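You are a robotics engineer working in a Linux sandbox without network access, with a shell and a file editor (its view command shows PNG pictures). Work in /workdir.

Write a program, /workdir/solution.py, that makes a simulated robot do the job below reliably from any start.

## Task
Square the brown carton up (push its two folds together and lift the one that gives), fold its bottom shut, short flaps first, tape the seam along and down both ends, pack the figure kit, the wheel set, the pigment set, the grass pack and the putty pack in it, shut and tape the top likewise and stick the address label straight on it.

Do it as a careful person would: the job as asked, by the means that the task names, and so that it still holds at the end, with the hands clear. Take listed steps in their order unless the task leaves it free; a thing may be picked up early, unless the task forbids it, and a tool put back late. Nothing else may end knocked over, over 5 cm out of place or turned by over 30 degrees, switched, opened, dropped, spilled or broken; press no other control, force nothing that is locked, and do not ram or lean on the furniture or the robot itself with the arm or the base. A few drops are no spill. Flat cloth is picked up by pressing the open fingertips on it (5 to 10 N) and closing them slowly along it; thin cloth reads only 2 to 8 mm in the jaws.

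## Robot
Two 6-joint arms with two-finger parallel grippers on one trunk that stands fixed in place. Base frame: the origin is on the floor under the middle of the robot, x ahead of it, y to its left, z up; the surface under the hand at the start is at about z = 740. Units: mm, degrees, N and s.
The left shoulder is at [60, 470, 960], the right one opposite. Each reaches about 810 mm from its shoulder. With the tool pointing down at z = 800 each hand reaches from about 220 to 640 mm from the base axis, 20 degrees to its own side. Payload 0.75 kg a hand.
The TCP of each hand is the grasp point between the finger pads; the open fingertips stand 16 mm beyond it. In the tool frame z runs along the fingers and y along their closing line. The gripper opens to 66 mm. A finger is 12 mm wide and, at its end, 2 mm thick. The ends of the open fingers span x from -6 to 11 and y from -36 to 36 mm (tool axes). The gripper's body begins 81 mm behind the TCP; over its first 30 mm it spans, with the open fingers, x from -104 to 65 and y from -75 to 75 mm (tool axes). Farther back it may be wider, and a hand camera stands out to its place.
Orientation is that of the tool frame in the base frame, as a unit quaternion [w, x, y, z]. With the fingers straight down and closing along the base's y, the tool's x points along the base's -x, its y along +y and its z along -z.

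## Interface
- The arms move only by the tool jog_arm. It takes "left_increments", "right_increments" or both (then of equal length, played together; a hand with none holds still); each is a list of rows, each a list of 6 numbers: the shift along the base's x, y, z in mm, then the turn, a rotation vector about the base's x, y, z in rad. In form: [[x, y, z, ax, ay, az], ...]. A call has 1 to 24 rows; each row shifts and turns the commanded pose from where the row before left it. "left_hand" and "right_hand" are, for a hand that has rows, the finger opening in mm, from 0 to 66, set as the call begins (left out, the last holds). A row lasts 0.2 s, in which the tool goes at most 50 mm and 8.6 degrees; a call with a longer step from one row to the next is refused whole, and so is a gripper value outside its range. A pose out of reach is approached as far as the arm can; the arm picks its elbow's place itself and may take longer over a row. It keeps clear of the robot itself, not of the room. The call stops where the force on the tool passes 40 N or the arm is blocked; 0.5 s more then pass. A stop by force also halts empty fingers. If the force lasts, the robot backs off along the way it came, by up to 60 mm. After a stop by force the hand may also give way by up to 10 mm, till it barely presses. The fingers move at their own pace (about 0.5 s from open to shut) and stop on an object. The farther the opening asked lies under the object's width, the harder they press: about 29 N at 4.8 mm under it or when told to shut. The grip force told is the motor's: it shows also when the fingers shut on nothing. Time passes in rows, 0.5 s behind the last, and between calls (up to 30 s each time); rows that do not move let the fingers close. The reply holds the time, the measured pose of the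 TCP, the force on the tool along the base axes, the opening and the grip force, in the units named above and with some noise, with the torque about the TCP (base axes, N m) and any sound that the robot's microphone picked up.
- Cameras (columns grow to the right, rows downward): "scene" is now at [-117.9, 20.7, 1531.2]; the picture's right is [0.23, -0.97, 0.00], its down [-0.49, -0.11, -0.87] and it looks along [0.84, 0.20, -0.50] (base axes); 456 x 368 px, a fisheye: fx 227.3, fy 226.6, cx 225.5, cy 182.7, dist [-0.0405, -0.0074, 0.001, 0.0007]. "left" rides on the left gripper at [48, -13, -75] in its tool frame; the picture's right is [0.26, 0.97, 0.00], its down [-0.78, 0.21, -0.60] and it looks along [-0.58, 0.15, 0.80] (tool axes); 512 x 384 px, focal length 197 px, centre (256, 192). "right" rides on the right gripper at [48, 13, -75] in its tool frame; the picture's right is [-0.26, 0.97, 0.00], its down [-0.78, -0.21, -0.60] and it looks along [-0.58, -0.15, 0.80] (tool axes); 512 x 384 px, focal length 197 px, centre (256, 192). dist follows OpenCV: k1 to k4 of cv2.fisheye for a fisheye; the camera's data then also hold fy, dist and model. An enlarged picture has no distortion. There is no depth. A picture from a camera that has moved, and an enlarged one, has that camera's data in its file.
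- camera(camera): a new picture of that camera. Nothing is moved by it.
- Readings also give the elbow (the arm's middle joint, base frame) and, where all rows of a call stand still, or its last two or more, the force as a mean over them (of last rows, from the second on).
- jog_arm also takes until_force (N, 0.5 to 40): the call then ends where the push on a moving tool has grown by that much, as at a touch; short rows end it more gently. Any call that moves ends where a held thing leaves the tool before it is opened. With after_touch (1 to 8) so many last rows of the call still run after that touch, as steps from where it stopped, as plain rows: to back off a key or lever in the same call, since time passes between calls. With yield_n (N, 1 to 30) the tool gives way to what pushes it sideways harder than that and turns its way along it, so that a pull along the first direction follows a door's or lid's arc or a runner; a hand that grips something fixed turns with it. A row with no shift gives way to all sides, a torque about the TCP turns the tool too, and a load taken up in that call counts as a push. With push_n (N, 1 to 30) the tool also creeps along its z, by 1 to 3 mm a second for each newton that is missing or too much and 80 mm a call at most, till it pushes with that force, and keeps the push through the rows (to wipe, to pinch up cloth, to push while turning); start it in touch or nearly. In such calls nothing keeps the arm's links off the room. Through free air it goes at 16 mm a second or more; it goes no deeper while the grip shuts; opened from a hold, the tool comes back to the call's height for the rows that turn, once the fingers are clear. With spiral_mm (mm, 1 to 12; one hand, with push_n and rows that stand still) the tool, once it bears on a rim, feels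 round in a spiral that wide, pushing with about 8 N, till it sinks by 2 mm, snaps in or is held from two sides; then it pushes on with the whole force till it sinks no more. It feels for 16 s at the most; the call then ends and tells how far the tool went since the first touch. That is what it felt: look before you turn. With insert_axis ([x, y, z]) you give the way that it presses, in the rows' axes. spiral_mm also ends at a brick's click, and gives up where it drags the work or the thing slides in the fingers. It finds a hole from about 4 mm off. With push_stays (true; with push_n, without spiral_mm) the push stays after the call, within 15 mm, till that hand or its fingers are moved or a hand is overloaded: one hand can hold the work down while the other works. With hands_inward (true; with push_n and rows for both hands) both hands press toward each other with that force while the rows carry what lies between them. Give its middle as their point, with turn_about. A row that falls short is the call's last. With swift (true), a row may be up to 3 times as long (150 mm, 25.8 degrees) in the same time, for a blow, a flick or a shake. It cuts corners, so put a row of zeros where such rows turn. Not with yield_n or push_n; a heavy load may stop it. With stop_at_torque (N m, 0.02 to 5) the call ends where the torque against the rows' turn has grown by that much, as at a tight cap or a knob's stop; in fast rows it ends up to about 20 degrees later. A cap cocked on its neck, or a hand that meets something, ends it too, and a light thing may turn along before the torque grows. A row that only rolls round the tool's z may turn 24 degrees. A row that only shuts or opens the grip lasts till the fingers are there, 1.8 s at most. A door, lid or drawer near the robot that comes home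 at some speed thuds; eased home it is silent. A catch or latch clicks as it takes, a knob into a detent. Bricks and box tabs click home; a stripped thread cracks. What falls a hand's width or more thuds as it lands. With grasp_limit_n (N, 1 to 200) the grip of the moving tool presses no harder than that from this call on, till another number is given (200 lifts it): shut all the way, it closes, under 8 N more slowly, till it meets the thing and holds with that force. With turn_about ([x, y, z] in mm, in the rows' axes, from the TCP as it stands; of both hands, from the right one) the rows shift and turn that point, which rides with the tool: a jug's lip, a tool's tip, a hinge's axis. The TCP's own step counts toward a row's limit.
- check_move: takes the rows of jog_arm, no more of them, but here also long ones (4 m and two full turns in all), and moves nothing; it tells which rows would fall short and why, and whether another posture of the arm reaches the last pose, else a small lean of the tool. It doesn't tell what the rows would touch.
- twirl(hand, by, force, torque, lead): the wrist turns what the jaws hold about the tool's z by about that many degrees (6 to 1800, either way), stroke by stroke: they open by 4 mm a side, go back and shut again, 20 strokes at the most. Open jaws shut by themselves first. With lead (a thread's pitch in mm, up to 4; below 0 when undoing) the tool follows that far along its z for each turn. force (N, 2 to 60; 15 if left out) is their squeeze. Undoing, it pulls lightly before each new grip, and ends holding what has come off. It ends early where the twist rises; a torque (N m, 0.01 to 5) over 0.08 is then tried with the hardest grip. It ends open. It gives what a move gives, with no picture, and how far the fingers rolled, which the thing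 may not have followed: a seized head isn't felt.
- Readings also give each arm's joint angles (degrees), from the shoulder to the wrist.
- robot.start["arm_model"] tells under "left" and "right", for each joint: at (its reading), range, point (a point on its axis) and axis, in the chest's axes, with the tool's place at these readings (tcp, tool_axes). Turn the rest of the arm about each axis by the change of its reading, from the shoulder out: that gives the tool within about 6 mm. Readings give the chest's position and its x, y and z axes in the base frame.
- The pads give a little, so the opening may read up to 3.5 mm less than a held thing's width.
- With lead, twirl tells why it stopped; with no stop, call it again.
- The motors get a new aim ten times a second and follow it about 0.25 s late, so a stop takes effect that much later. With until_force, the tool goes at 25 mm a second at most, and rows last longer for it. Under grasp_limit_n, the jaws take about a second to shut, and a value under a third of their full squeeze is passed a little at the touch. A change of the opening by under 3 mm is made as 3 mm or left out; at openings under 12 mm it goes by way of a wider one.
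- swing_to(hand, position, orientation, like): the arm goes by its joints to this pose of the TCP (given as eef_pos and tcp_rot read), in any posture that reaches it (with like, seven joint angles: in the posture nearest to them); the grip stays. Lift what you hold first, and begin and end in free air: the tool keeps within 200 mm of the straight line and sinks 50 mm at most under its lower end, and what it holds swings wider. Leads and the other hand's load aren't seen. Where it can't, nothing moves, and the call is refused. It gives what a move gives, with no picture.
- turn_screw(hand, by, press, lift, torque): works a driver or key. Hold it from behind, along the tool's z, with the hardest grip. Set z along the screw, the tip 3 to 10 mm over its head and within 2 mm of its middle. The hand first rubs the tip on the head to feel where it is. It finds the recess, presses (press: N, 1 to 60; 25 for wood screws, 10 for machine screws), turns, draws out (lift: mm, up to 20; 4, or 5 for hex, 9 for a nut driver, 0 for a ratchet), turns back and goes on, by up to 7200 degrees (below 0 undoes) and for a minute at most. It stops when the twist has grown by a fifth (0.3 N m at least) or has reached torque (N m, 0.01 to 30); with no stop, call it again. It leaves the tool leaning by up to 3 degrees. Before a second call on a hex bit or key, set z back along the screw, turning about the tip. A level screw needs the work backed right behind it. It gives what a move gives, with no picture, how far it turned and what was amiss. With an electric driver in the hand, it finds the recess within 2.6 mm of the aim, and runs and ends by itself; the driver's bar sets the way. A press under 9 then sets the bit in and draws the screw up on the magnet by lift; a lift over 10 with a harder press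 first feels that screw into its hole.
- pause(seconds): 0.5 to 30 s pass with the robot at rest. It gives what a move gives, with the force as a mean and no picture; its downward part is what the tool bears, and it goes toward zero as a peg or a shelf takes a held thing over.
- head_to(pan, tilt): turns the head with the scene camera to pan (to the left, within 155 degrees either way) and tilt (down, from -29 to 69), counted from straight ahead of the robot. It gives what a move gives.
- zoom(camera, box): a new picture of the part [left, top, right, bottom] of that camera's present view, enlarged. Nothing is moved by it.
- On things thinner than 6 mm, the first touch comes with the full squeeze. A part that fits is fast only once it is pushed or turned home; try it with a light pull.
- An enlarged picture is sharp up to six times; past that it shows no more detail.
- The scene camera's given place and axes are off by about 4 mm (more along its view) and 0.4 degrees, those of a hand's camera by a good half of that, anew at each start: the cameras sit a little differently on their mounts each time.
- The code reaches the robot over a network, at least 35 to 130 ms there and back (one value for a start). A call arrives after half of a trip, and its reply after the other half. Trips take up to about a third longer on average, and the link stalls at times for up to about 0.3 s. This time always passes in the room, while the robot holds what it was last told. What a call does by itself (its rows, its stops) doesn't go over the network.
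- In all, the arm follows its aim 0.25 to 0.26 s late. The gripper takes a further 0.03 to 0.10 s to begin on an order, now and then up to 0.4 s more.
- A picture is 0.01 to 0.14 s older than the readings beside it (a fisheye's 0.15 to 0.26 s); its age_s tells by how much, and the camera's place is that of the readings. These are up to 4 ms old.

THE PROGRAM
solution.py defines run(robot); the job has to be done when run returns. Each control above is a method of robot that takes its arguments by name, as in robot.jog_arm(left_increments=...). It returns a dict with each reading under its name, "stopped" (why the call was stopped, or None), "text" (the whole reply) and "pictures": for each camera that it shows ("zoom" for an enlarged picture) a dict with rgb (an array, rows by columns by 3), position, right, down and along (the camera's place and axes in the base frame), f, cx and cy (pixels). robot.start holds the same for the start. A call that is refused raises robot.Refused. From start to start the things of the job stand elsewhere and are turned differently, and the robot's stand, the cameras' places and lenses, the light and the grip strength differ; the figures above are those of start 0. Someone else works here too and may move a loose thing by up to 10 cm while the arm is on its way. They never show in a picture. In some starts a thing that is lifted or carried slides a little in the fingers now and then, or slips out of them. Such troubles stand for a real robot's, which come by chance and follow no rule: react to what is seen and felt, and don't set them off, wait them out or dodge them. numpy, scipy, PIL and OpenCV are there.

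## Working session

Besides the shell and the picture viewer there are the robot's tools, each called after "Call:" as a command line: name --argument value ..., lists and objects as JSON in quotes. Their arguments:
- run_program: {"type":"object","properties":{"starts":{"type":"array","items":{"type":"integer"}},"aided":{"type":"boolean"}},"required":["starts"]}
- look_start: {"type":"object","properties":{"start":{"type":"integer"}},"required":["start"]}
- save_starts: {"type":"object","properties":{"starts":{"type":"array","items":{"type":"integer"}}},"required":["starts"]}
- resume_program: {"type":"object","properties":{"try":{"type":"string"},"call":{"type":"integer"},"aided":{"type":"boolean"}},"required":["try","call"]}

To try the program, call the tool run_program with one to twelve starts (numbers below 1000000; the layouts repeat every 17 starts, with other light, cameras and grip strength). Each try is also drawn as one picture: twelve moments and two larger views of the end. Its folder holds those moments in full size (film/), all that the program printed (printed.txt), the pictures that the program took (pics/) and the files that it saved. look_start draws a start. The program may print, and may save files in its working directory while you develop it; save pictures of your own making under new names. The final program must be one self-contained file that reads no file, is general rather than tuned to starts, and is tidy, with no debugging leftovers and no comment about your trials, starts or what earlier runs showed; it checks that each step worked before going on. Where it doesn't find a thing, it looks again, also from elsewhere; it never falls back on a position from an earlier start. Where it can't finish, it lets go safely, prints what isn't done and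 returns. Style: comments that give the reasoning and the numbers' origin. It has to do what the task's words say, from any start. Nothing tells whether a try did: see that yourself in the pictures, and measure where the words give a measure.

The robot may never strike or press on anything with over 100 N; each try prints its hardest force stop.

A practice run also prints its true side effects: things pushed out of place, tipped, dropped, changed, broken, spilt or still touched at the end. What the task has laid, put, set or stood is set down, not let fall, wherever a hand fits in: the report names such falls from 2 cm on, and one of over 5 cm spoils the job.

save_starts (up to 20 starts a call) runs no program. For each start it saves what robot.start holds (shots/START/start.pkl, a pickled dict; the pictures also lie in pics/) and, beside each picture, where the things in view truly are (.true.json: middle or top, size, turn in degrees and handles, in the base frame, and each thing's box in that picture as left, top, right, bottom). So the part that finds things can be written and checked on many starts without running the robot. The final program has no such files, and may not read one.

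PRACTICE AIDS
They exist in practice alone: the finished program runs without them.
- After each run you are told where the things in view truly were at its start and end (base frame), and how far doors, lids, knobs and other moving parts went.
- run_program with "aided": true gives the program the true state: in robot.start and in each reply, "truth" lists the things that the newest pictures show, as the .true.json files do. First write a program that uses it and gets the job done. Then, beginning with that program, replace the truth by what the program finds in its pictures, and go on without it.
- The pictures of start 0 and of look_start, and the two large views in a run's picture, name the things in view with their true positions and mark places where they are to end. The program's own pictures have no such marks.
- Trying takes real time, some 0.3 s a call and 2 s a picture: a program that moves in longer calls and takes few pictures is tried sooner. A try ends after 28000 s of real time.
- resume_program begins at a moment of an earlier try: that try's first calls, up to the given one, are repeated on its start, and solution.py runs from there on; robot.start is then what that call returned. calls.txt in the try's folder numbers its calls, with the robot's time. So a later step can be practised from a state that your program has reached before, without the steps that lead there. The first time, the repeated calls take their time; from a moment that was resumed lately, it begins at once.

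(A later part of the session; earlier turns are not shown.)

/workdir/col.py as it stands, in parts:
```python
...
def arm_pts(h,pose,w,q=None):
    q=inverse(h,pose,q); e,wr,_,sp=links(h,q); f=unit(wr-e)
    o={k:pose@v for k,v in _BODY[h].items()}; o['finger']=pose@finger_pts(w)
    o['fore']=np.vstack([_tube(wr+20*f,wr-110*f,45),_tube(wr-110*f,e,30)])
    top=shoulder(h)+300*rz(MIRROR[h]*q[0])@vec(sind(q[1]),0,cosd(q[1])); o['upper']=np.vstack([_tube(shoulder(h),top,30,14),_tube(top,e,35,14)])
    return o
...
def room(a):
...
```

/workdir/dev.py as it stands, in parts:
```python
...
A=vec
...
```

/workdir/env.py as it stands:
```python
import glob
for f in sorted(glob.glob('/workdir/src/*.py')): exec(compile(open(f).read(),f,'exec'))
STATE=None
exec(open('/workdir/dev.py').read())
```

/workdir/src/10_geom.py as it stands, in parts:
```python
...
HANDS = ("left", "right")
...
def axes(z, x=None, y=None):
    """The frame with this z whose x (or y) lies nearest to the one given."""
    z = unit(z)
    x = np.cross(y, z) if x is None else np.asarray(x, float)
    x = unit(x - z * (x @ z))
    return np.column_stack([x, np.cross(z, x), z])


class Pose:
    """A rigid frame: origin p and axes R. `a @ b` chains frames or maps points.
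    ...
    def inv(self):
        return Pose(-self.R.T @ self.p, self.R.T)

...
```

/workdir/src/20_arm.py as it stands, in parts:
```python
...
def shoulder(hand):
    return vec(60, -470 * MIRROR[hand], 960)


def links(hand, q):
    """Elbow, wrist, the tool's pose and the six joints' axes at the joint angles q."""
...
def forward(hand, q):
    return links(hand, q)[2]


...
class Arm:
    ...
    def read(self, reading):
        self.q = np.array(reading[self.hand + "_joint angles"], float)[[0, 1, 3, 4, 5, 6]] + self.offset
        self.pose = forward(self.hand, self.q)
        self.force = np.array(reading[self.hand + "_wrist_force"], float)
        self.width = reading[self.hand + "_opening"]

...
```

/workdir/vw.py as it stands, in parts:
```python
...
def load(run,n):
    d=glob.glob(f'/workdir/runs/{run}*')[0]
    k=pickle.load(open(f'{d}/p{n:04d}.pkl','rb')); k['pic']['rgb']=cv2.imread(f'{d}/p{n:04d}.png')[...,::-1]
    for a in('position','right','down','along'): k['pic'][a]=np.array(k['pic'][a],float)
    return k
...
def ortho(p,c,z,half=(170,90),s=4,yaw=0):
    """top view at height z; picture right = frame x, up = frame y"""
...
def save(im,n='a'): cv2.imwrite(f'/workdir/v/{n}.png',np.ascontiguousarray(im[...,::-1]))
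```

```bash
cd /workdir; awk '/^STATE=/{f=1} f' runs/061_start0/solution.py | cut -c1-260; python3 - <<'E'
import pickle,glob,numpy as np
for s in range(0,17,4):
    d=pickle.load(open(f'/workdir/shots/{s}/start.pkl','rb')); p=d['pictures']['scene']
    print(s,np.round(p['position']),d['head pan, tilt'],d['chest position'],np.round(d['left_eef_pos']),np.round(d['right_eef_pos']),p['f'],p.get('fy'),p['cx'],p['cy'],p['dist'])
k=pickle.load(open('/workdir/runs/061_start1/p0008.pkl','rb')) if glob.glob('/workdir/runs/061_start1/p0008.pkl') else None
print(k and k['pic'],k and k['kw'])
print(d.keys())
E
```

```text
STATE=None
QS={'left': [[43, 11, 98, 12, 71, 68], [40, 10, 95, 11, 76, 76], [46, 18, 92, 10, 63, 65], [34, -2, 113, -1, 60, 68], [27, 9, 124, 3, 47, 58], [18, -7, 124, 3, 56, 48], [24, -16, 126, 0, 70, 69], [26, -29, 136, 0, 69, 85], [34, -22, 136, 5, 62, 95], [23, -18, 

def run(robot):
    b=begin(robot); DEV.verbose=False
    b.swing(left=Pose((280,450,1040),RR),right=Pose((280,-420,1040),RR)); dhead(b,0,58)
    for box in([128,60,328,260],[110,100,230,220],[200,110,320,230]): b.call('zoom',camera='scene',box=box)
    for i,qs in enumerate(zip(QS['left'],QS['right'])):
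        G={h:forward(h,A(*q)) for h,q in zip(HANDS,qs)}
        b.move(**{h:Pose(A(*b.arm[h].goal.p[:2],max(b.arm[h].goal.p[2],900)),b.arm[h].goal.R) for h in HANDS},speed=45) if min(b.arm[h].goal.p[2] for h in HANDS)<880 else 0
        w={h:b.arm[h].arc_to(Pose(A(*G[h].p[:2],max(G[h].p[2],900)),G[h].R))+[G[h]] for h in HANDS}
        b.move(**w,speed=45,spin=8)
        for h in HANDS:
            look(b,b.arm[h].pose@A(0,0,10),56)
            if HC: b.call('camera',camera=h)
HC=False
0 [-118.   21. 1531.] [13.1, 29.9] [-0.0, -0.1, 959.9] [ 322.  145. 1056.] [ 323. -142. 1036.] 227.3 226.6 225.5 182.7 [-0.0405 -0.0074  0.001   0.0007]
4 [-132.  -39. 1512.] [-27.7, 42.4] [0.0, 0.0, 960.1] [338. 102. 982.] [ 354. -221. 1073.] 227.3 226.6 225.5 182.7 [-0.0405 -0.0074  0.001   0.0007]
8 [-125.   10. 1508.] [7.0, 45.0] [-0.1, 0.2, 960.0] [ 336.  107. 1046.] [ 309. -172. 1058.] 227.3 226.6 225.5 182.7 [-0.0405 -0.0074  0.001   0.0007]
12 [-142.  -21. 1490.] [-17.8, 58.6] [-0.2, 0.1, 960.0] [340.  92. 975.] [ 266. -112. 1068.] 227.3 226.6 225.5 182.7 [-0.0405 -0.0074  0.001   0.0007]
16 [-144.   39. 1497.] [31.8, 53.2] [-0.1, 0.2, 959.9] [ 267.  110. 1074.] [ 274.  -91. 1062.] 227.3 226.6 225.5 182.7 [-0.0405 -0.0074  0.001   0.0007]
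{'position': array([-137.4,   -0. , 1490.9]), 'right': array([-8.e-04, -1.e+00,  0.e+00]), 'down': array([-8.478e-01,  7.000e-04, -5.303e-01]), 'along': array([ 5.303e-01, -4.000e-04, -8.478e-01]), 'f': 1663.7, 'cx': 636.2, 'cy': 470.4, 'age_s': 0.244, 'rgb': None} {'camera': 'scene', 'box': [145, 124, 201, 180]}
dict_keys(['stopped', 'text', 'time', 'left_eef_pos', 'left_tcp_rot', 'left_wrist_force', 'left_ft_torque', 'left_opening', 'left_finger_force', 'left_joint angles', 'left_elbow', 'right_eef_pos', 'right_tcp_rot', 'right_wrist_force', 'right_ft_torque', 'right_opening', 'right_finger_force', 'right_joint angles', 'right_elbow', 'chest position', 'chest axes', 'head pan, tilt', 'pictures', 'arm_model'])
```

```bash
cd /workdir; cat > t.py <<'E'
exec(open('env.py').read()); exec(open('col.py').read())
D=pickle.load(open('v/cal.pkl','rb'))
for h in HANDS:
    ns=sorted({d['n'] for d in D if d['h']==h and d['st']==0})
    by={st:sorted({d['n'] for d in D if d['h']==h and d['st']==st}) for st in range(3)}
    for i in range(26):
        ds=[d for d in D if d['h']==h and d['n']==by[d['st']][i]]
        T=Pose(*ds[0]['T']); print(h[0],i,(T@A(0,0,16)).round(),'z',T.R[:,2].round(2)*100,'x',T.R[:,0].round(2)*100,ds[0]['q'].round(),'sc',(A(*[d['sc'] for d in ds])*100).round())
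E
python3 t.py | sed 's/\. / /g; s/\.\]/]/g'
```

```text
l 0 [322 163 931] z [-13 -15 -98] x [-86 -47  19] [43 11 98 12 70 68] sc [52 49 49 39 52 54]
l 1 [340 183 953] z [-13 -13 -98] x [-77 -62  18] [40 10 95 11 76 76] sc [55 58 54 41 53 59]
l 2 [355 115 912] z [ -2 -20 -98] x [-92 -38   9] [46 18 92 10 63 65] sc [48 50 39 44 51 49]
l 3 [363 269 940] z [ 14  -8 -99] x [-82 -56  -7] [ 34  -2 113  -1  60  68] sc [47 48 38 44 54 51]
l 4 [347 315 826] z [  -2   -4 -100] x [-83 -55   4] [ 27   9 124   3  47  58] sc [46 49 39 45 51 53]
l 5 [358 362 914] z [ 10  -8 -99] x [-85 -53  -4] [ 18  -7 124   3  56  49] sc [49 60 37 50 55 57]
l 6 [295 365 946] z [   0   -0 -100] x [-70 -71   0] [ 24 -16 126   0  70  69] sc [54 51 48 38 54 55]
l 7 [249 377 949] z [   7   -3 -100] x [-51 -86  -1] [ 26 -29 136  -0  69  85] sc [61 59 53 39 55 59]
l 8 [243 325 922] z [  2 -10 -99] x [-45 -89   8] [ 34 -22 136   5  62  96] sc [61 61 50 51 55 59]
l 9 [236 358 843] z [  5 -19 -98] x [-24 -95  18] [ 23 -18 152  14  40  89] sc [60 61 49 55 54 58]
l 10 [271 341 923] z [  3 -43 -90] x [ 48 -79  39] [ 10 -22 140  29  59 114] sc [57 55 48 50 59 58]
l 11 [248  74 884] z [-58 -72 -37] x [  5 -49  87] [ 37  30 110  74  75  63] sc [38 56 24 52 55 58]
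l 12 [412 209 836] z [-27 -64 -73] x [ -1 -75  66] [ 17  30 101  49  65  72] sc [46 57 55 54 57 59]
l 13 [235 110 852] z [-70 -35 -63] x [  2 -88  47] [ 41  31 100  47  79  98] sc [30 43 44 37 44 56]
l 14 [441 105 873] z [-51 -54 -67] x [  7 -80  59] [ 27  49  59  45  90 103] sc [55 40 57 54 41 52]
l 15 [316 110 935] z [ -1 -82 -57] x [-21 -56  80] [ 35   6 125  79  44  54] sc [54 59 55 54 56 54]
l 16 [271 341 922] z [ 17 -45 -88] x [-98 -17 -11] [ 10 -28 146  32  51   0] sc [55 52 53 51 57 58]
l 17 [295 390 856] z [  8 -58 -81] x [-87 -44  23] [-12  -5 146  47  53 -15] sc [53 49 56 41 55 52]
l 18 [356 248 871] z [-11 -59 -80] x [-95  29  -8] [ 16  10 122  47  54 -33] sc [54 57 56 55 55 58]
l 19 [236 106 828] z [-74 -22 -63] x [-50  81  31] [ 43  38  92  42  84 -25] sc [38 26 42 56 43 56]
l 20 [341 147 913] z [-10 -36 -93] x [-89  45  -8] [ 39  12 104  24  58  -1] sc [48 58 52 51 55 59]
l 21 [453 272 866] z [  -5   -8 -100] x [-97 -22   7] [24 23 93  6 65 34] sc [55 57 51 54 55 58]
l 22 [289 255 886] z [ 30 -85 -43] x [-50 -53  69] [ 11   0 159 109  56 -18] sc [50 56 50 54 47 51]
l 23 [349 289 949] z [ -1 -56 -83] x [-32  78 -53] [ 12  -6 123  39  62 -79] sc [57 59 50 50 57 57]
l 24 [266 354 861] z [-28 -29 -92] x [-17  95 -25] [ 12  -2 134  22  63 -84] sc [56 58 53 54 58 58]
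l 25 [356 276 884] z [-49 -63 -60] x [ 10  65 -76] [   8   24  106   44   85 -120] sc [57 54 49 53 57 57]
r 0 [ 336 -162  813] z [-17  12 -98] x [-99  -5  16] [ 42  25 102  14  56  32] sc [52 56 55 40 56 55]
r 1 [ 375 -229  811] z [  9  33 -94] x [-87  48   9] [ 30  15 122  27  32  38] sc [55 52 56 45 56 53]
r 2 [ 337 -401  871] z [   5    8 -100] x [-83  56   0] [ 11  -5 132   5  50  42] sc [50 46 53 29 54 46]
r 3 [ 254 -397  924] z [  8  35 -93] x [-37  88  30] [ -1 -30 144  24  63  57] sc [55 51 50 38 51 57]
r 4 [ 350 -312  845] z [  2  20 -98] x [-37  91  18] [ 22   4 127  15  44  80] sc [58 46 53 36 56 55]
r 5 [ 291 -254  817] z [ -5  25 -97] x [-40  88  25] [ 34   6 132  22  38  82] sc [57 44 55 34 57 44]
r 6 [ 376 -275  849] z [ -2  12 -99] x [-52  85  11] [ 28  12 114   9  52  81] sc [58 45 53 36 57 56]
r 7 [ 381 -180  821] z [-12  17 -98] x [-52  83  21] [ 36  26 100  15  55  85] sc [57 55 55 48 59 52]
r 8 [ 352 -265  843] z [ -6  20 -98] x [-67  72  19] [ 28  10 119  16  49  66] sc [55 47 49 40 56 57]
r 9 [ 323 -297  949] z [   0    1 -100] x [-78  63   0] [ 33  -6 115   0  70  72] sc [45 42 42 32 51 53]
r 10 [ 277 -382  885] z [ -1  30 -96] x [23 93 28] [  6 -16 141  21  55  98] sc [49 50 46 43 29 51]
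r 11 [ 351 -295  925] z [-47  68 -56] x [12 68 73] [  4  19 108  46  90  72] sc [52 50 46 44 51 52]
r 12 [ 309 -114  840] z [-67  36 -65] x [-53  38  76] [35 40 86 43 84 52] sc [57 50 56 39 51 34]
r 13 [257 -87 872] z [-60  34 -72] x [-79 -13  60] [43 29 94 43 77 25] sc [54 56 46 50 54 46]
r 14 [ 241 -278  948] z [-71  47 -53] x [-58   3  81] [ 15  10 118  40  97  20] sc [41 32 43 44 39 36]
r 15 [ 268 -319  914] z [-36  51 -78] x [-87  13  48] [  8  -2 129  35  76   8] sc [46 46 49 52 48 38]
r 16 [ 285 -297  891] z [-24  82 -52] x [-63  28  73] [ -1   9 136  58  74   4] sc [47 52 47 44 40 48]
r 17 [ 371 -221  921] z [-21  37 -91] x [-92 -39   6] [ 25  12 102  27  70  -7] sc [60 58 55 56 56 56]
r 18 [ 292 -392  914] z [ -9  12 -99] x [-97 -23   6] [ 11 -13 130   9  66  -5] sc [46 60 38 45 24 55]
r 19 [ 322 -156  958] z [-65  69 -32] x [-64 -72 -27] [ 22  27  98  63  96 -56] sc [29 29 23 36 37 41]
r 20 [ 282 -209  940] z [-42  84 -35] x [-75 -54 -39] [ 14  12 126  68  82 -74] sc [40 48 42 50 46 47]
r 21 [ 306 -227  922] z [  7  99 -14] x [-98   4 -18] [  7  14 146  98  78 -81] sc [36 32 43 37 51 47]
r 22 [ 254 -136  910] z [-61  77 -20] x [-11 -33 -94] [  27   28  117   74   87 -128] sc [45 44 36 37 45 48]
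r 23 [ 304 -125  883] z [ 17  70 -69] x [  3 -70 -71] [  43    4  134   88   24 -124] sc [52 52 35 46 44 59]
r 24 [ 246 -393  908] z [ -5  16 -99] x [ 63 -76 -16] [  12  -24  141   11   64 -122] sc [37 38 28 45 51 26]
r 25 [ 333 -275  805] z [  9  55 -83] x [-14  83  54] [ 17  11 139  68  33  40] sc [55 54 52 51 56 49]
```

```bash
cd /workdir; cat > t.py <<'E'
exec(open('env.py').read()); exec(open('col.py').read())
D=pickle.load(open('v/cal.pkl','rb'))
Q={h:[d['q'].round() for d in D if d['h']==h and d['st']==0 and d['s']==1] for h in HANDS}
sc={h:[np.mean([d['sc'] for d in D if d['h']==h and d['n']==sorted({e['n'] for e in D if e['h']==h and e['st']==d['st']})[i]]) for i in range(26)] for h in HANDS}
cam=A(-137,0,1491)
def J(h,q,s):
    e,w,T,spin=links(h,q); sh=shoulder(h); p=T@A(2.5,s*33.75,16); M=np.zeros((3,18)); i=6*HANDS.index(h)
    M[:,i:i+6]=np.cross(spin,p-np.array([sh,sh,e,w,w,w])).T*np.pi/180
    C=np.zeros((3,18)); C[:,12:15]=-np.eye(3); C[:,15:]=-np.cross(np.eye(3),p-cam).T*np.pi/180
    B=axes(p-cam,x=X)[:,:2].T
    return M,B@(M+C),C
sg=np.r_[[1,.25,.25,1.5,2,2]*2,4,4,5,.4,.4,.4]
tg=np.vstack([J(h,q,s)[0] for h in HANDS for q in Q[h] for s in(1,-1)])
rel=np.vstack([J(h,q,s)[0]+J(h,q,s)[2] for h in HANDS for q in Q[h] for s in(1,-1)])
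def ev(S):
    M=np.vstack([J(h,q,s)[1] for h in HANDS for q in S for s in(1,-1)]); Cv=np.linalg.inv(M.T@M/.25+np.diag(sg**-2.))
    return np.sqrt(np.mean(np.einsum('ij,jk,ik->i',tg,Cv,tg))),np.sqrt(np.mean(np.einsum('ij,jk,ik->i',rel,Cv,rel))),np.sqrt(np.diag(Cv))
cand=[]
for h in HANDS:
    for q,s in zip(Q[h],sc[h]):
        T=forward('right',q); a=arm_pts('right',T,66,q); low=min(v[:,2].min() for k,v in a.items() if k!='upper')
        if s>.49 and low>822 and room(a)[0]>15 and T.p[1]<-100 and T.p[0]<460: cand.append(q)
print(len(cand)); S=[]
for k in range(9):
    q=min(cand,key=lambda q:sum(ev(S+[q])[:2])); S.append(q); cand=[c for c in cand if c is not q]; e=ev(S); print(q,forward('left',q).p.round(),'%.2f %.2f'%e[:2])
np.set_printoptions(precision=2); print(e[2])
E
python3 t.py
```

```text
26
[ 27.  49.  59.  45.  90. 103.] [448. 114. 884.] 3.18 3.81
[ 34. -22. 136.   5.  62.  96.] [243. 328. 940.] 1.92 1.46
[-12.  -5. 146.  47.  53. -15.] [293. 400. 869.] 1.11 1.01
[ 35.   6. 125.  79.  44.  54.] [316. 124. 941.] 0.86 0.64
[ -1. -30. 144.  24.  63.  57.] [254. 401. 942.] 0.76 0.59
[ 23. -18. 152.  14.  40.  89.] [235. 362. 859.] 0.69 0.53
[ 17.  30. 101.  49.  65.  72.] [416. 218. 848.] 0.65 0.50
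[ 26. -29. 136.  -0.  69.  85.] [247. 379. 964.] 0.62 0.46
[43. 11. 98. 12. 70. 68.] [329. 166. 949.] 0.59 0.45
[0.08 0.11 0.1  0.09 0.1  0.31 0.08 0.11 0.1  0.09 0.1  0.31 1.22 1.18 0.79 0.08 0.12 0.05]
```

```bash
cd /workdir; sed -i 's/ and T.p\[0\]<460: cand/ and max(v[:,0].max() for v in a.values())<530: cand/; s/for k in range(9)/for k in range(8)/' t.py; cat >> t.py <<'E'
import itertools
S=sorted(S,key=lambda q:-q[0])
best=min(itertools.permutations(range(8)),key=lambda p:sum(np.abs(S[a]-S[c]).max() for a,c in zip(p,p[1:]))+np.abs(S[p[0]]-A(51,12,75,0,94,51)).max())
S=[S[i] for i in best]; print([list(map(int,q)) for q in S])
for a,c in zip([A(51,12,75,0,94,51)]+S,S):
    lo=[];rm=[]
    for t in np.linspace(0,1,6):
        q=a+t*(c-a); pts=arm_pts('right',forward('right',q),66,q); lo.append(min(v[:,2].min() for k,v in pts.items() if k!='upper')); rm.append(room(pts)[0])
    print(round(min(lo)),min(rm))
E
python3 t.py
```

```text
24
[43. 11. 98. 12. 70. 68.] [329. 166. 949.] 3.68 3.72
[-12.  -5. 146.  47.  53. -15.] [293. 400. 869.] 1.78 1.99
[ 26. -29. 136.  -0.  69.  85.] [247. 379. 964.] 1.22 1.04
[ 17.  30. 101.  49.  65.  72.] [416. 218. 848.] 1.01 0.83
[ 35.   6. 125.  79.  44.  54.] [316. 124. 941.] 0.81 0.69
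[ 23. -18. 152.  14.  40.  89.] [235. 362. 859.] 0.72 0.60
[ -1. -30. 144.  24.  63.  57.] [254. 401. 942.] 0.67 0.57
[ 28.  12. 114.   9.  52.  81.] [377. 274. 866.] 0.63 0.54
[0.09 0.13 0.11 0.09 0.12 0.34 0.09 0.13 0.11 0.09 0.12 0.34 1.2  1.13 0.85 0.07 0.12 0.05]
[[43, 11, 98, 12, 70, 68], [28, 12, 114, 9, 52, 81], [-1, -30, 144, 24, 63, 57], [26, -29, 136, 0, 69, 85], [23, -18, 152, 14, 40, 89], [17, 30, 101, 49, 65, 72], [35, 6, 125, 79, 44, 54], [-12, -5, 146, 47, 53, -15]]
930 101
848 101
848 53
919 34
840 26
828 26
828 96
837 37
```

```bash
cd /workdir; cat > t.py <<'E'
exec(open('vw.py').read())
ims=[]
for s in range(17):
    k=load(f'027_start{s}/' if s<9 else f'028_start{s}/',3) if 0 else None
    d=glob.glob(f'runs/02[78]_start{s}')[0]; k=pickle.load(open(d+'/p0003.pkl','rb')); p=k['pic']; p['rgb']=cv2.imread(d+'/p0003.png')[...,::-1]
    im=ortho(p,(450,150),740,half=(850,300),s=.28,yaw=-90)
    for y in(330,600):
        x=int((850-(y-150))*.28); cv2.line(im,(x,0),(x,200),(0,255,0))
    cv2.putText(im,str(s),(200,160),0,.6,(255,255,0)); ims.append(im)
ims+= [ims[0]*0]*3
save(np.vstack([np.hstack(ims[i:i+4]) for i in range(0,20,4)]))
E
python3 t.py
```

```text
(no output)
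```

View /workdir/v/a.png

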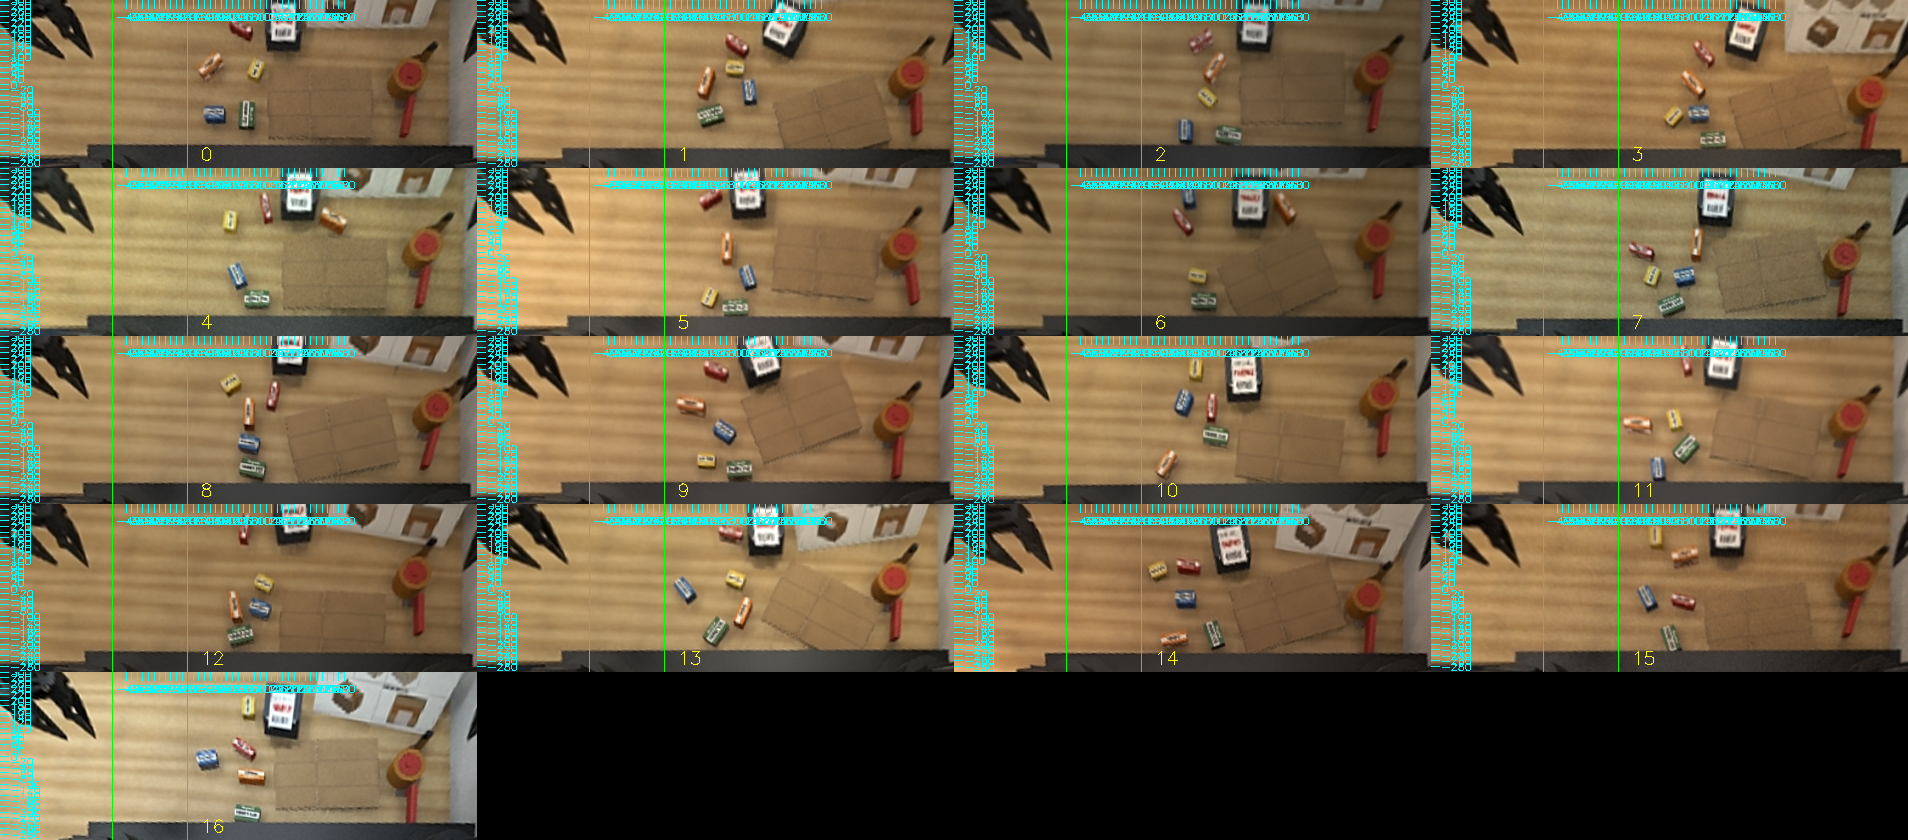

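```bash
cd /workdir; for r in 031 032 033 034 038; do echo "=== $r"; awk '/^STATE=/{f=1;next} f' runs/${r}_start0/solution.py | cut -c1-250; done
```

```text
=== 031
def at(pt,R,local): return Pose(A(*pt)-R@A(*local),R)
def run(robot):
    b=begin(robot); L,R=b.arm['left'],b.arm['right']; DEV.verbose=False
    RR=axes(-Z,y=Y)
    LP=A(7.5,0,16); RP=A(2.5,-33,16)
    l=lambda y,z,a=22: at((365,y,z),rx(-a)@rz(90)@RR,LP); r=lambda y,z,a=18: at((365,y,z),rx(a)@RR,RP)
    def st(tag): quick(b,tag); P('   tips',L.pose@LP,R.pose@RP,L.force,R.force)
    dhead(b,-10,58)
    b.swing(left=l(58,900),right=r(-340,900),grip={'left':0})
    b.move(left=l(58,760),right=r(-340,760),free=True)
    b.move(left=l(58,740.5),right=r(-340,737),speed=4); st('touch')
    zl,zr=(L.pose@LP)[2],(R.pose@RP)[2]+9.5
    b.move(left=l(58,zl+8),right=r(-340,zr+8),speed=4)
    b.move(left=l(57,zl+.5),right=r(-339,zr),speed=4); st('ready'); ck(b,'a')
    b.move(left=l(30,zl+.5),right=r(-312,zr),speed=4); st('sq')
    b.move(left=l(24,zl+.5),right=r(-306,zr),speed=4); st('sq')
    b.move(left=l(24,zl+.5),right=r(-303,zr+36),speed=2); st('lift')
    b.call('pause',seconds=3); st('pause')
    look(b,A(365,-140,790),150);look(b,A(365,40,760),40); ck(b,'b')
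=== 032
def at(pt,R,local): return Pose(A(*pt)-R@A(*local),R)
def run(robot):
    b=begin(robot); L,R=b.arm['left'],b.arm['right']; DEV.verbose=False
    RR=axes(-Z,y=Y)
    LP=A(7.5,0,16); RP=A(2.5,-33,16)
    l=lambda y,z,a=22: at((365,y,z),rx(-a)@rz(90)@RR,LP); r=lambda y,z,a=18: at((372,y,z),rx(a)@RR,RP)
    def st(tag): quick(b,tag); P('   tips',L.pose@LP,R.pose@RP,L.force,R.force)
    zl=741.9
    def corner(t,pre=0,rad=0,by=-177):
        d=unit(A(220+150*cosd(t),-150*sind(t)))
        return r(by-(150-rad)*cosd(t)+pre*d[0],745+(150-rad)*sind(t)+pre*d[1]*.3)
    b.move(left=[l(28,zl),l(30,zl)],right=[corner(22,14),corner(30,12)],speed=4); st('30')
    b.move(left=[l(30,zl)],right=[corner(t,10) for t in (37,45)],speed=6); st('45')
    b.move(left=[l(30,zl)],right=[corner(t,8) for t in (52,60)],speed=6); st('60')
    b.move(left=[l(30,zl)],right=[corner(t,6,3) for t in (65,70)],speed=6); st('70')
    look(b,A(365,-100,820),170); ck(b,'a')
    b.move(left=[l(45,zl+2),l(70,zl+40),l(120,zl+100)],speed=10); st('left')
    b.move(right=[corner(t,4,4) for t in (80,90)],speed=6); st('90')
    look(b,A(365,-100,820),170); ck(b,'b')
    b.move(right=[corner(t,0,4) for t in (80,70)]+[corner(60,0,-20)],speed=6); st('rel')
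    b.call('pause',seconds=5); st('pause')
    look(b,A(365,-100,820),170)
=== 033
def run(robot):
    b=begin(robot); L,R=b.arm['left'],b.arm['right']; DEV.verbose=False
    LP=A(7.5,0,16); RP=A(2.5,-33,16)
    l=lambda y,F,z=741.9,a=22: at((379,y,z),rx(-a)@rz(90)@RR,LP,F)
    def st(tag): quick(b,tag); P('   tips',L.pose@LP,R.pose@RP,L.force,R.force)
    def corner(t,by,fy,fz): return at((379,by-150*cosd(t),744+150*sind(t)),rx(18)@RR,RP,(0,fy,-fz))
    b.move(left=l(40,(0,-6,0)),right=corner(73,-184,6,4),speed=2); st('73')
    b.move(left=l(-30,(0,-6,0),743),right=corner(73,-254,6,4),speed=8); st('shift')
    b.move(left=l(-30,(0,-6,0),743,32),right=[corner(t,-254,6,6) for t in(78,84)],speed=4,spin=3); st('84')
    b.move(left=l(-30,(0,-2,0),743,32),right=corner(84,-254,4,15),speed=4,spin=3); st('press')
    look(b,A(365,-100,820),170); ck(b,'a')
    b.move(left=[l(-10,(0,0,0),750,32),l(20,(0,0,0),800,32),l(150,(0,0,0),900,22)],speed=10); st('left')
    b.move(right=[corner(t,-254,3,15) for t in (90,)],speed=4); st('90')
    look(b,A(365,-100,820),170); ck(b,'b')
    b.move(right=[corner(t,-254,2,15) for t in (95,100)],speed=4); st('100')
    b.move(right=[corner(t,-254,0,12) for t in (105,110)],speed=4); st('110')
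    b.move(right=[corner(t,-254,0,10) for t in (115,120)],speed=4); st('120')
    look(b,A(365,-100,820),170); ck(b,'c')
=== 034
def run(robot):
    b=begin(robot); L,R=b.arm['left'],b.arm['right']; DEV.verbose=False
    LP=A(7.5,0,16); RP=A(2.5,-33,16)
    def st(tag): quick(b,tag); P('   tips',R.pose@RP,R.force)
    def corner(t,fy,fz,r=150,by=-257): return at((379,by-r*cosd(t),744+r*sind(t)),rx(18)@RR,RP,(0,fy,-fz))
    b.move(right=[corner(t,0,8) for t in (115,110,105,100)],speed=4); st('100')
    b.move(right=[corner(100,0,0)],speed=4); st('100 light')
    for t in (90,80,70,60):
        b.move(right=[corner(t+5,0,0,151.5),corner(t,0,0,152)],speed=4); st(t)
    b.move(right=[corner(60,0,0,175)],speed=4); st('off')
    b.call('pause',seconds=10); st('pause')
    b.call('pause',seconds=30); st('pause')
=== 038
def run(robot):
    b=begin(robot); L,R=b.arm['left'],b.arm['right']; DEV.verbose=False
    LP=A(7.5,0,16); RP=A(2.5,-33,16)
    def st(tag): quick(b,tag); P('   tips',R.pose@RP,R.force)
    def corner(t,fy,fz,r=150,by=-257): return at((379,by-r*cosd(t),744+r*sind(t)),rx(18)@RR,RP,(0,fy,-fz))
    b.move(right=[corner(t,0,5) for t in (125,130,132)],speed=4); st('132')
    b.call('pause',seconds=25); st('pause')
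    for k in range(2):
        b.move(right=[corner(t,0,1,by=-255) for t in (130,120,110,100)],speed=10)
        b.move(right=[corner(t,0,5) for t in (100,110,120,125,130,132)],speed=10); st('132')
    b.move(right=[corner(t,0,1,by=-255) for t in (130,120,110)],speed=6); st('110')
    b.move(right=[corner(t,0,1,by=-255) for t in (100,95,88)],speed=6); st('88')
    b.move(right=[corner(88,0,0,by=-255),corner(88,0,0,180)],speed=2); st('off')
    b.call('pause',seconds=10); st('pause'); ck(b,'b')
```

```bash
cd /workdir; for r in 031 032 033 038; do echo "=== $r"; cut -c1-200 runs/${r}_start0/log.txt; done
```

```text
=== 031
6 Q touch [365.0, -65.0, 742.0] -90.0 0 bB=0.0 bt=0.0 bw=178.0 ft=0.0 lB=0.0 lt=0.0 lw=2.0
6    tips [366.6  58.9 741.4] [ 364.9 -340.9  741.2] [-2.4  3.2  6.8] [-5.7 -4.8 26.6]
9 Q ready [365.0, -65.0, 742.0] -90.0 0 bB=0.0 bt=0.0 bw=178.0 ft=0.0 lB=0.0 lt=0.0 lw=2.0
9    tips [366.2  58.2 741.5] [ 364.2 -339.3  750.1] [-6.8  7.5  5.8] [-1.   0.1  4.1]
9 CK a
11 Q sq [372.0, -67.0, 742.0] -91.0 0 bB=0.0 bt=0.0 bw=178.0 ft=-0.0 lB=0.0 lt=0.0 lw=2.0
11    tips [372.9  40.5 741.3] [ 367.8 -325.6  749.4] [-10.9  21.2  12. ] [-10.1 -13.2   6.4]
13 Q sq [376.0, -68.0, 742.0] -91.0 0 bB=0.0 bt=0.0 bw=178.0 ft=-0.0 lB=0.0 lt=0.0 lw=2.0
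13    tips [378.   40.1 741.2] [ 369.6 -326.   748.7] [-11.8  25.   12.1] [-10.9 -16.2  10.3]
15 Q lift [377.0, -68.0, 742.0] -91.0 0 bB=0.0 bt=0.0 bw=165.2 ft=-0.0 lB=0.0 lt=0.0 lw=14.8 rB=-0.0
15    tips [379.1  39.8 741.2] [ 370.6 -322.7  781.8] [-9.2 19.4 10.7] [  0.6 -10.8  -7.7]
17 Q pause [378.0, -69.0, 742.0] -91.0 0 bB=0.0 bt=0.0 bw=164.9 ft=-0.0 lB=0.0 lt=0.0 lw=15.1 rB=-0.0
17    tips [379.6  39.6 741.2] [ 371.6 -322.8  783. ] [-8.4 18.8 10.7] [  0.4 -12.2  -6.6]
18 T  C[378, -69, 742] yaw-91 tilt0 In[338, -68, 819] bB=0 bt=0 bw=165 ft=-0 lB=0 lt=0 lw=15 rB=-0
19 T  C[378, -69, 742] yaw-91 tilt0 In[338, -68, 819] bB=0 bt=0 bw=165 ft=-0 gun[394, -433, 769] -10 0 lB=0 lt=0 lw=15
19 CK b
=== 032
21 Q 30 [379.0, -69.0, 742.0] -90.0 0 bB=0.0 bt=0.0 bw=151.0 ft=-0.0 lB=0.0 lt=0.0 lw=29.0 rB=-0.0
21    tips [379.3  39.5 741.5] [ 377.8 -310.5  815.9] [10.2 -2.9 -0.7] [-0.9 -9.2 -6.1]
23 Q 45 [379.0, -69.0, 743.0] -90.0 0 bB=0.0 bt=0.0 bw=135.0 ft=-0.0 lB=0.0 lt=0.0 lw=45.0 rB=-0.0
23    tips [379.   39.9 741.5] [ 378.4 -286.7  849.4] [ 8.9 -2.7 -1.1] [-2.6 -9.1 -2.3]
25 Q 60 [380.0, -70.0, 743.0] -90.0 1 bB=0.0 bt=0.0 bw=117.9 lB=0.0 lt=0.0 lw=62.1 rB=-0.0 rw=62.1
25    tips [378.7  40.3 741.5] [ 379.6 -254.5  875.3] [ 6.5 -1.4  0.4] [-4.9 -7.2  2.5]
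27 Q 70 [380.0, -70.0, 743.0] -90.0 1 bB=0.0 bt=0.0 bw=107.2 lB=0.0 lt=0.0 lw=72.8 rt=-0.0 rw=72.8
27    tips [378.5  40.4 741.4] [ 379.8 -228.4  887.3] [ 6.8 -1.1 -0.3] [-7.9 -9.   7. ]
28 T  C[380, -70, 743] yaw-90 tilt1 In[340, -71, 820] bB=0 bt=0 bw=107 lB=0 lt=0 lw=73 rt=-0 rw=73
28 CK a
30 Q left [374.0, 0.0, 756.0] -91.0 7 bB=0.1 bt=0.0 bw=161.5 fB=0.9 lB=0.1 lt=0.0 lw=18.5 rB=0.5
30    tips [365.  120.9 837.8] [ 374.7 -221.7  883.6] [ 8.9 -7.9 -4.4] [-4.2 -3.5  0.9]
32 Q 90 [374.0, 0.0, 756.0] -91.0 7 bB=0.1 bt=0.0 bw=161.5 fB=0.9 lB=0.1 lt=0.0 lw=18.5 rB=0.5
32    tips [364.5 121.3 837.8] [ 373.3 -173.8  890.5] [ 8.1 -6.  -4.8] [-8.  -7.3 -1.6]
33 T  C[374, 0, 756] yaw-91 tilt7 In[334, -9, 832] bB=0 bt=0 bw=162 fB=1 lB=0 lt=0 lw=18 rB=0
33 CK b
35 Q rel [374.0, 0.0, 756.0] -91.0 7 bB=0.1 bt=0.0 bw=161.5 fB=0.9 lB=0.1 lt=0.0 lw=18.5 rB=0.5
35    tips [364.2 121.6 838.3] [ 374.  -262.   889.7] [ 5.8 -6.6 -4.9] [ 9.7  6.5 -2.9]
37 Q pause [374.0, 0.0, 756.0] -91.0 7 bB=0.1 bt=0.0 bw=161.5 fB=0.9 lB=0.1 lt=0.0 lw=18.5 rB=0.5
37    tips [363.8 122.  838.7] [ 372.9 -262.6  889.6] [ 5.3 -4.6 -3.6] [ 8.8  4.4 -2. ]
38 T  C[374, 0, 756] yaw-91 tilt7 In[334, -9, 832] bB=0 bt=0 bw=162 fB=1 lB=0 lt=0 lw=18 rB=0
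=== 033
30 Q 73 [379.0, -72.0, 743.0] -89.0 1 bB=0.0 bt=0.0 bw=105.6 lB=0.0 lt=0.0 lw=74.4 rt=-0.0 rw=74.4
30    tips [376.8  38.7 741.5] [ 380.2 -226.2  888.6] [-9.2 15.4  2.8] [-5.5 -7.7  4.6]
32 Q shift [377.0, -142.0, 743.0] -89.0 1 bB=0.0 bt=0.0 bw=104.4 lB=0.0 lt=0.0 lw=75.6 rB=-0.0 rw=75.6
32    tips [375.4 -31.4 741.4] [ 379.1 -291.8  889.3] [-9.6 17.3  3.4] [8.  1.  4.3]
34 Q 84 [378.0, -145.0, 744.0] -90.0 1 bB=0.0 bt=0.0 bw=90.9 lB=0.0 lt=0.0 lw=89.1 rt=-0.0 rw=89.1
34    tips [373.9 -34.9 742.3] [ 377.9 -262.   894.6] [ 9.5 -9.5 -6. ] [-6.5 -5.5  5.9]
36 Q press [378.0, -145.0, 744.0] -90.0 1 bB=0.0 bt=0.0 bw=91.4 lB=0.0 lt=0.0 lw=88.6 rt=-0.0 rw=88.6
36    tips [374.1 -34.8 742.1] [ 378.  -263.7  894.5] [ 6.4 -7.8 -3.1] [-6.4 -4.  14.5]
37 T  C[378, -145, 744] yaw-90 tilt1 In[338, -147, 821] bB=0 bt=0 bw=91 lB=0 lt=0 lw=89 rt=-0 rw=89
37 CK a
40 Q left [378.0, -144.0, 742.0] -90.0 0 bB=0.0 bt=0.0 bw=92.8 fB=0.0 ft=0.0 rB=-0.0 rt=-0.0 rw=87.2
40    tips [379.1 151.9 896.1] [ 378.2 -263.6  894.5] [ 9.1 -5.6 -3.2] [-3.2 -3.3 14.7]
42 Q 90 [378.0, -144.0, 742.0] -90.0 0 bB=0.0 bt=0.0 bw=87.2 fB=0.0 lw=92.8 rB=-0.0 rt=-0.0 rw=92.8
42    tips [378.8 152.6 896.1] [ 378.3 -249.3  894.7] [ 7.  -4.8 -2.9] [-6.6 -3.5 11.9]
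43 T  C[378, -144, 742] yaw-90 tilt0 In[338, -145, 818] bB=0 bt=0 bw=87 fB=0 lw=93 rB=-0 rt=-0 rw=93
43 CK b
45 Q 100 [378.0, -144.0, 742.0] -90.0 0 bB=0.0 bt=0.0 bw=76.4 fB=0.0 lw=103.6 rB=-0.0 rt=-0.0 rw=103.6
45    tips [378.6 152.7 896.3] [ 378.1 -222.1  890.8] [ 7.2 -5.1 -3.2] [-5.6 -1.7 12. ]
47 Q 110 [378.0, -144.0, 742.0] -90.0 0 bB=0.0 bt=0.0 bw=66.9 fB=0.0 lw=113.1 rB=-0.0 rt=-0.0 rw=113.1
47    tips [378.4 152.9 896.5] [ 378.  -198.8  883.6] [ 5.9 -3.7 -3.8] [-5.9 -2.3  8. ]
49 Q 120 [378.0, -144.0, 742.0] -90.0 0 bB=0.0 bt=0.0 bw=56.6 fB=0.0 lw=123.4 rB=-0.0 rt=-0.0 rw=123.4
49    tips [378.  152.9 896.5] [ 377.7 -175.9  871.5] [ 5.1 -3.4 -2.8] [-6.  -2.5  5.9]
50 T  C[378, -144, 742] yaw-90 tilt0 In[338, -145, 818] bB=0 bt=0 bw=57 fB=0 lw=123 rB=-0 rt=-0 rw=123
50 CK c
=== 038
52 Q 132 [378.0, -146.0, 742.0] -89.0 0 bB=0.0 bt=0.0 bw=45.7 fB=0.0 lw=134.3 rB=-0.0 rt=-0.0 rw=134.3
52    tips [ 379.2 -154.9  854.1] [-6.8 -4.6  3.5]
54 Q pause [378.0, -146.0, 742.0] -89.0 0 bB=0.0 bt=0.0 bw=45.2 fB=0.0 lw=134.8 rB=0.0 rt=0.0 rw=134.8
54    tips [ 380.9 -154.4  853.5] [-1.3 -1.6  3. ]
57 Q 132 [378.0, -146.0, 742.0] -89.0 0 bB=0.0 bt=0.0 bw=45.4 fB=0.0 lw=134.6 rB=0.0 rt=0.0 rw=134.6
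57    tips [ 379.4 -154.8  854. ] [-6.6 -5.2  3.8]
60 Q 132 [378.0, -148.0, 742.0] -89.0 0 bB=0.0 bt=0.0 bw=45.0 fB=0.0 lw=135.0 rB=0.0 rt=0.0 rw=135.0
60    tips [ 379.6 -155.9  853. ] [-6.5 -5.8  3.1]
62 Q 110 [378.0, -148.0, 742.0] -89.0 0 bB=0.0 bt=0.0 bw=66.6 fB=0.0 lw=113.4 rB=0.0 rt=0.0 rw=113.4
62    tips [ 380.4 -201.4  883.5] [ 9.2  8.4 -0.6]
64 Q 88 [378.0, -148.0, 742.0] -89.0 0 bB=0.0 bt=0.0 bw=89.2 fB=0.0 ft=0.0 rB=0.0 rt=0.0 rw=90.8
64    tips [ 381.2 -258.   894.7] [6.3 5.  3.2]
66 Q off [378.0, -148.0, 742.0] -89.0 0 bB=0.0 bt=0.0 bw=90.3 ft=0.0 lw=89.7 rB=0.0 rt=0.0 rw=89.7
66    tips [ 381.6 -263.2  922.5] [ 2.9  1.5 -4. ]
68 Q pause [378.0, -148.0, 742.0] -89.0 0 bB=0.0 bt=0.0 bw=90.3 lt=-0.0 lw=89.7 rB=0.0 rt=0.0 rw=89.7
68    tips [ 382.9 -263.1  925.2] [ 3.8  2.3 -2.3]
68 CK b
```

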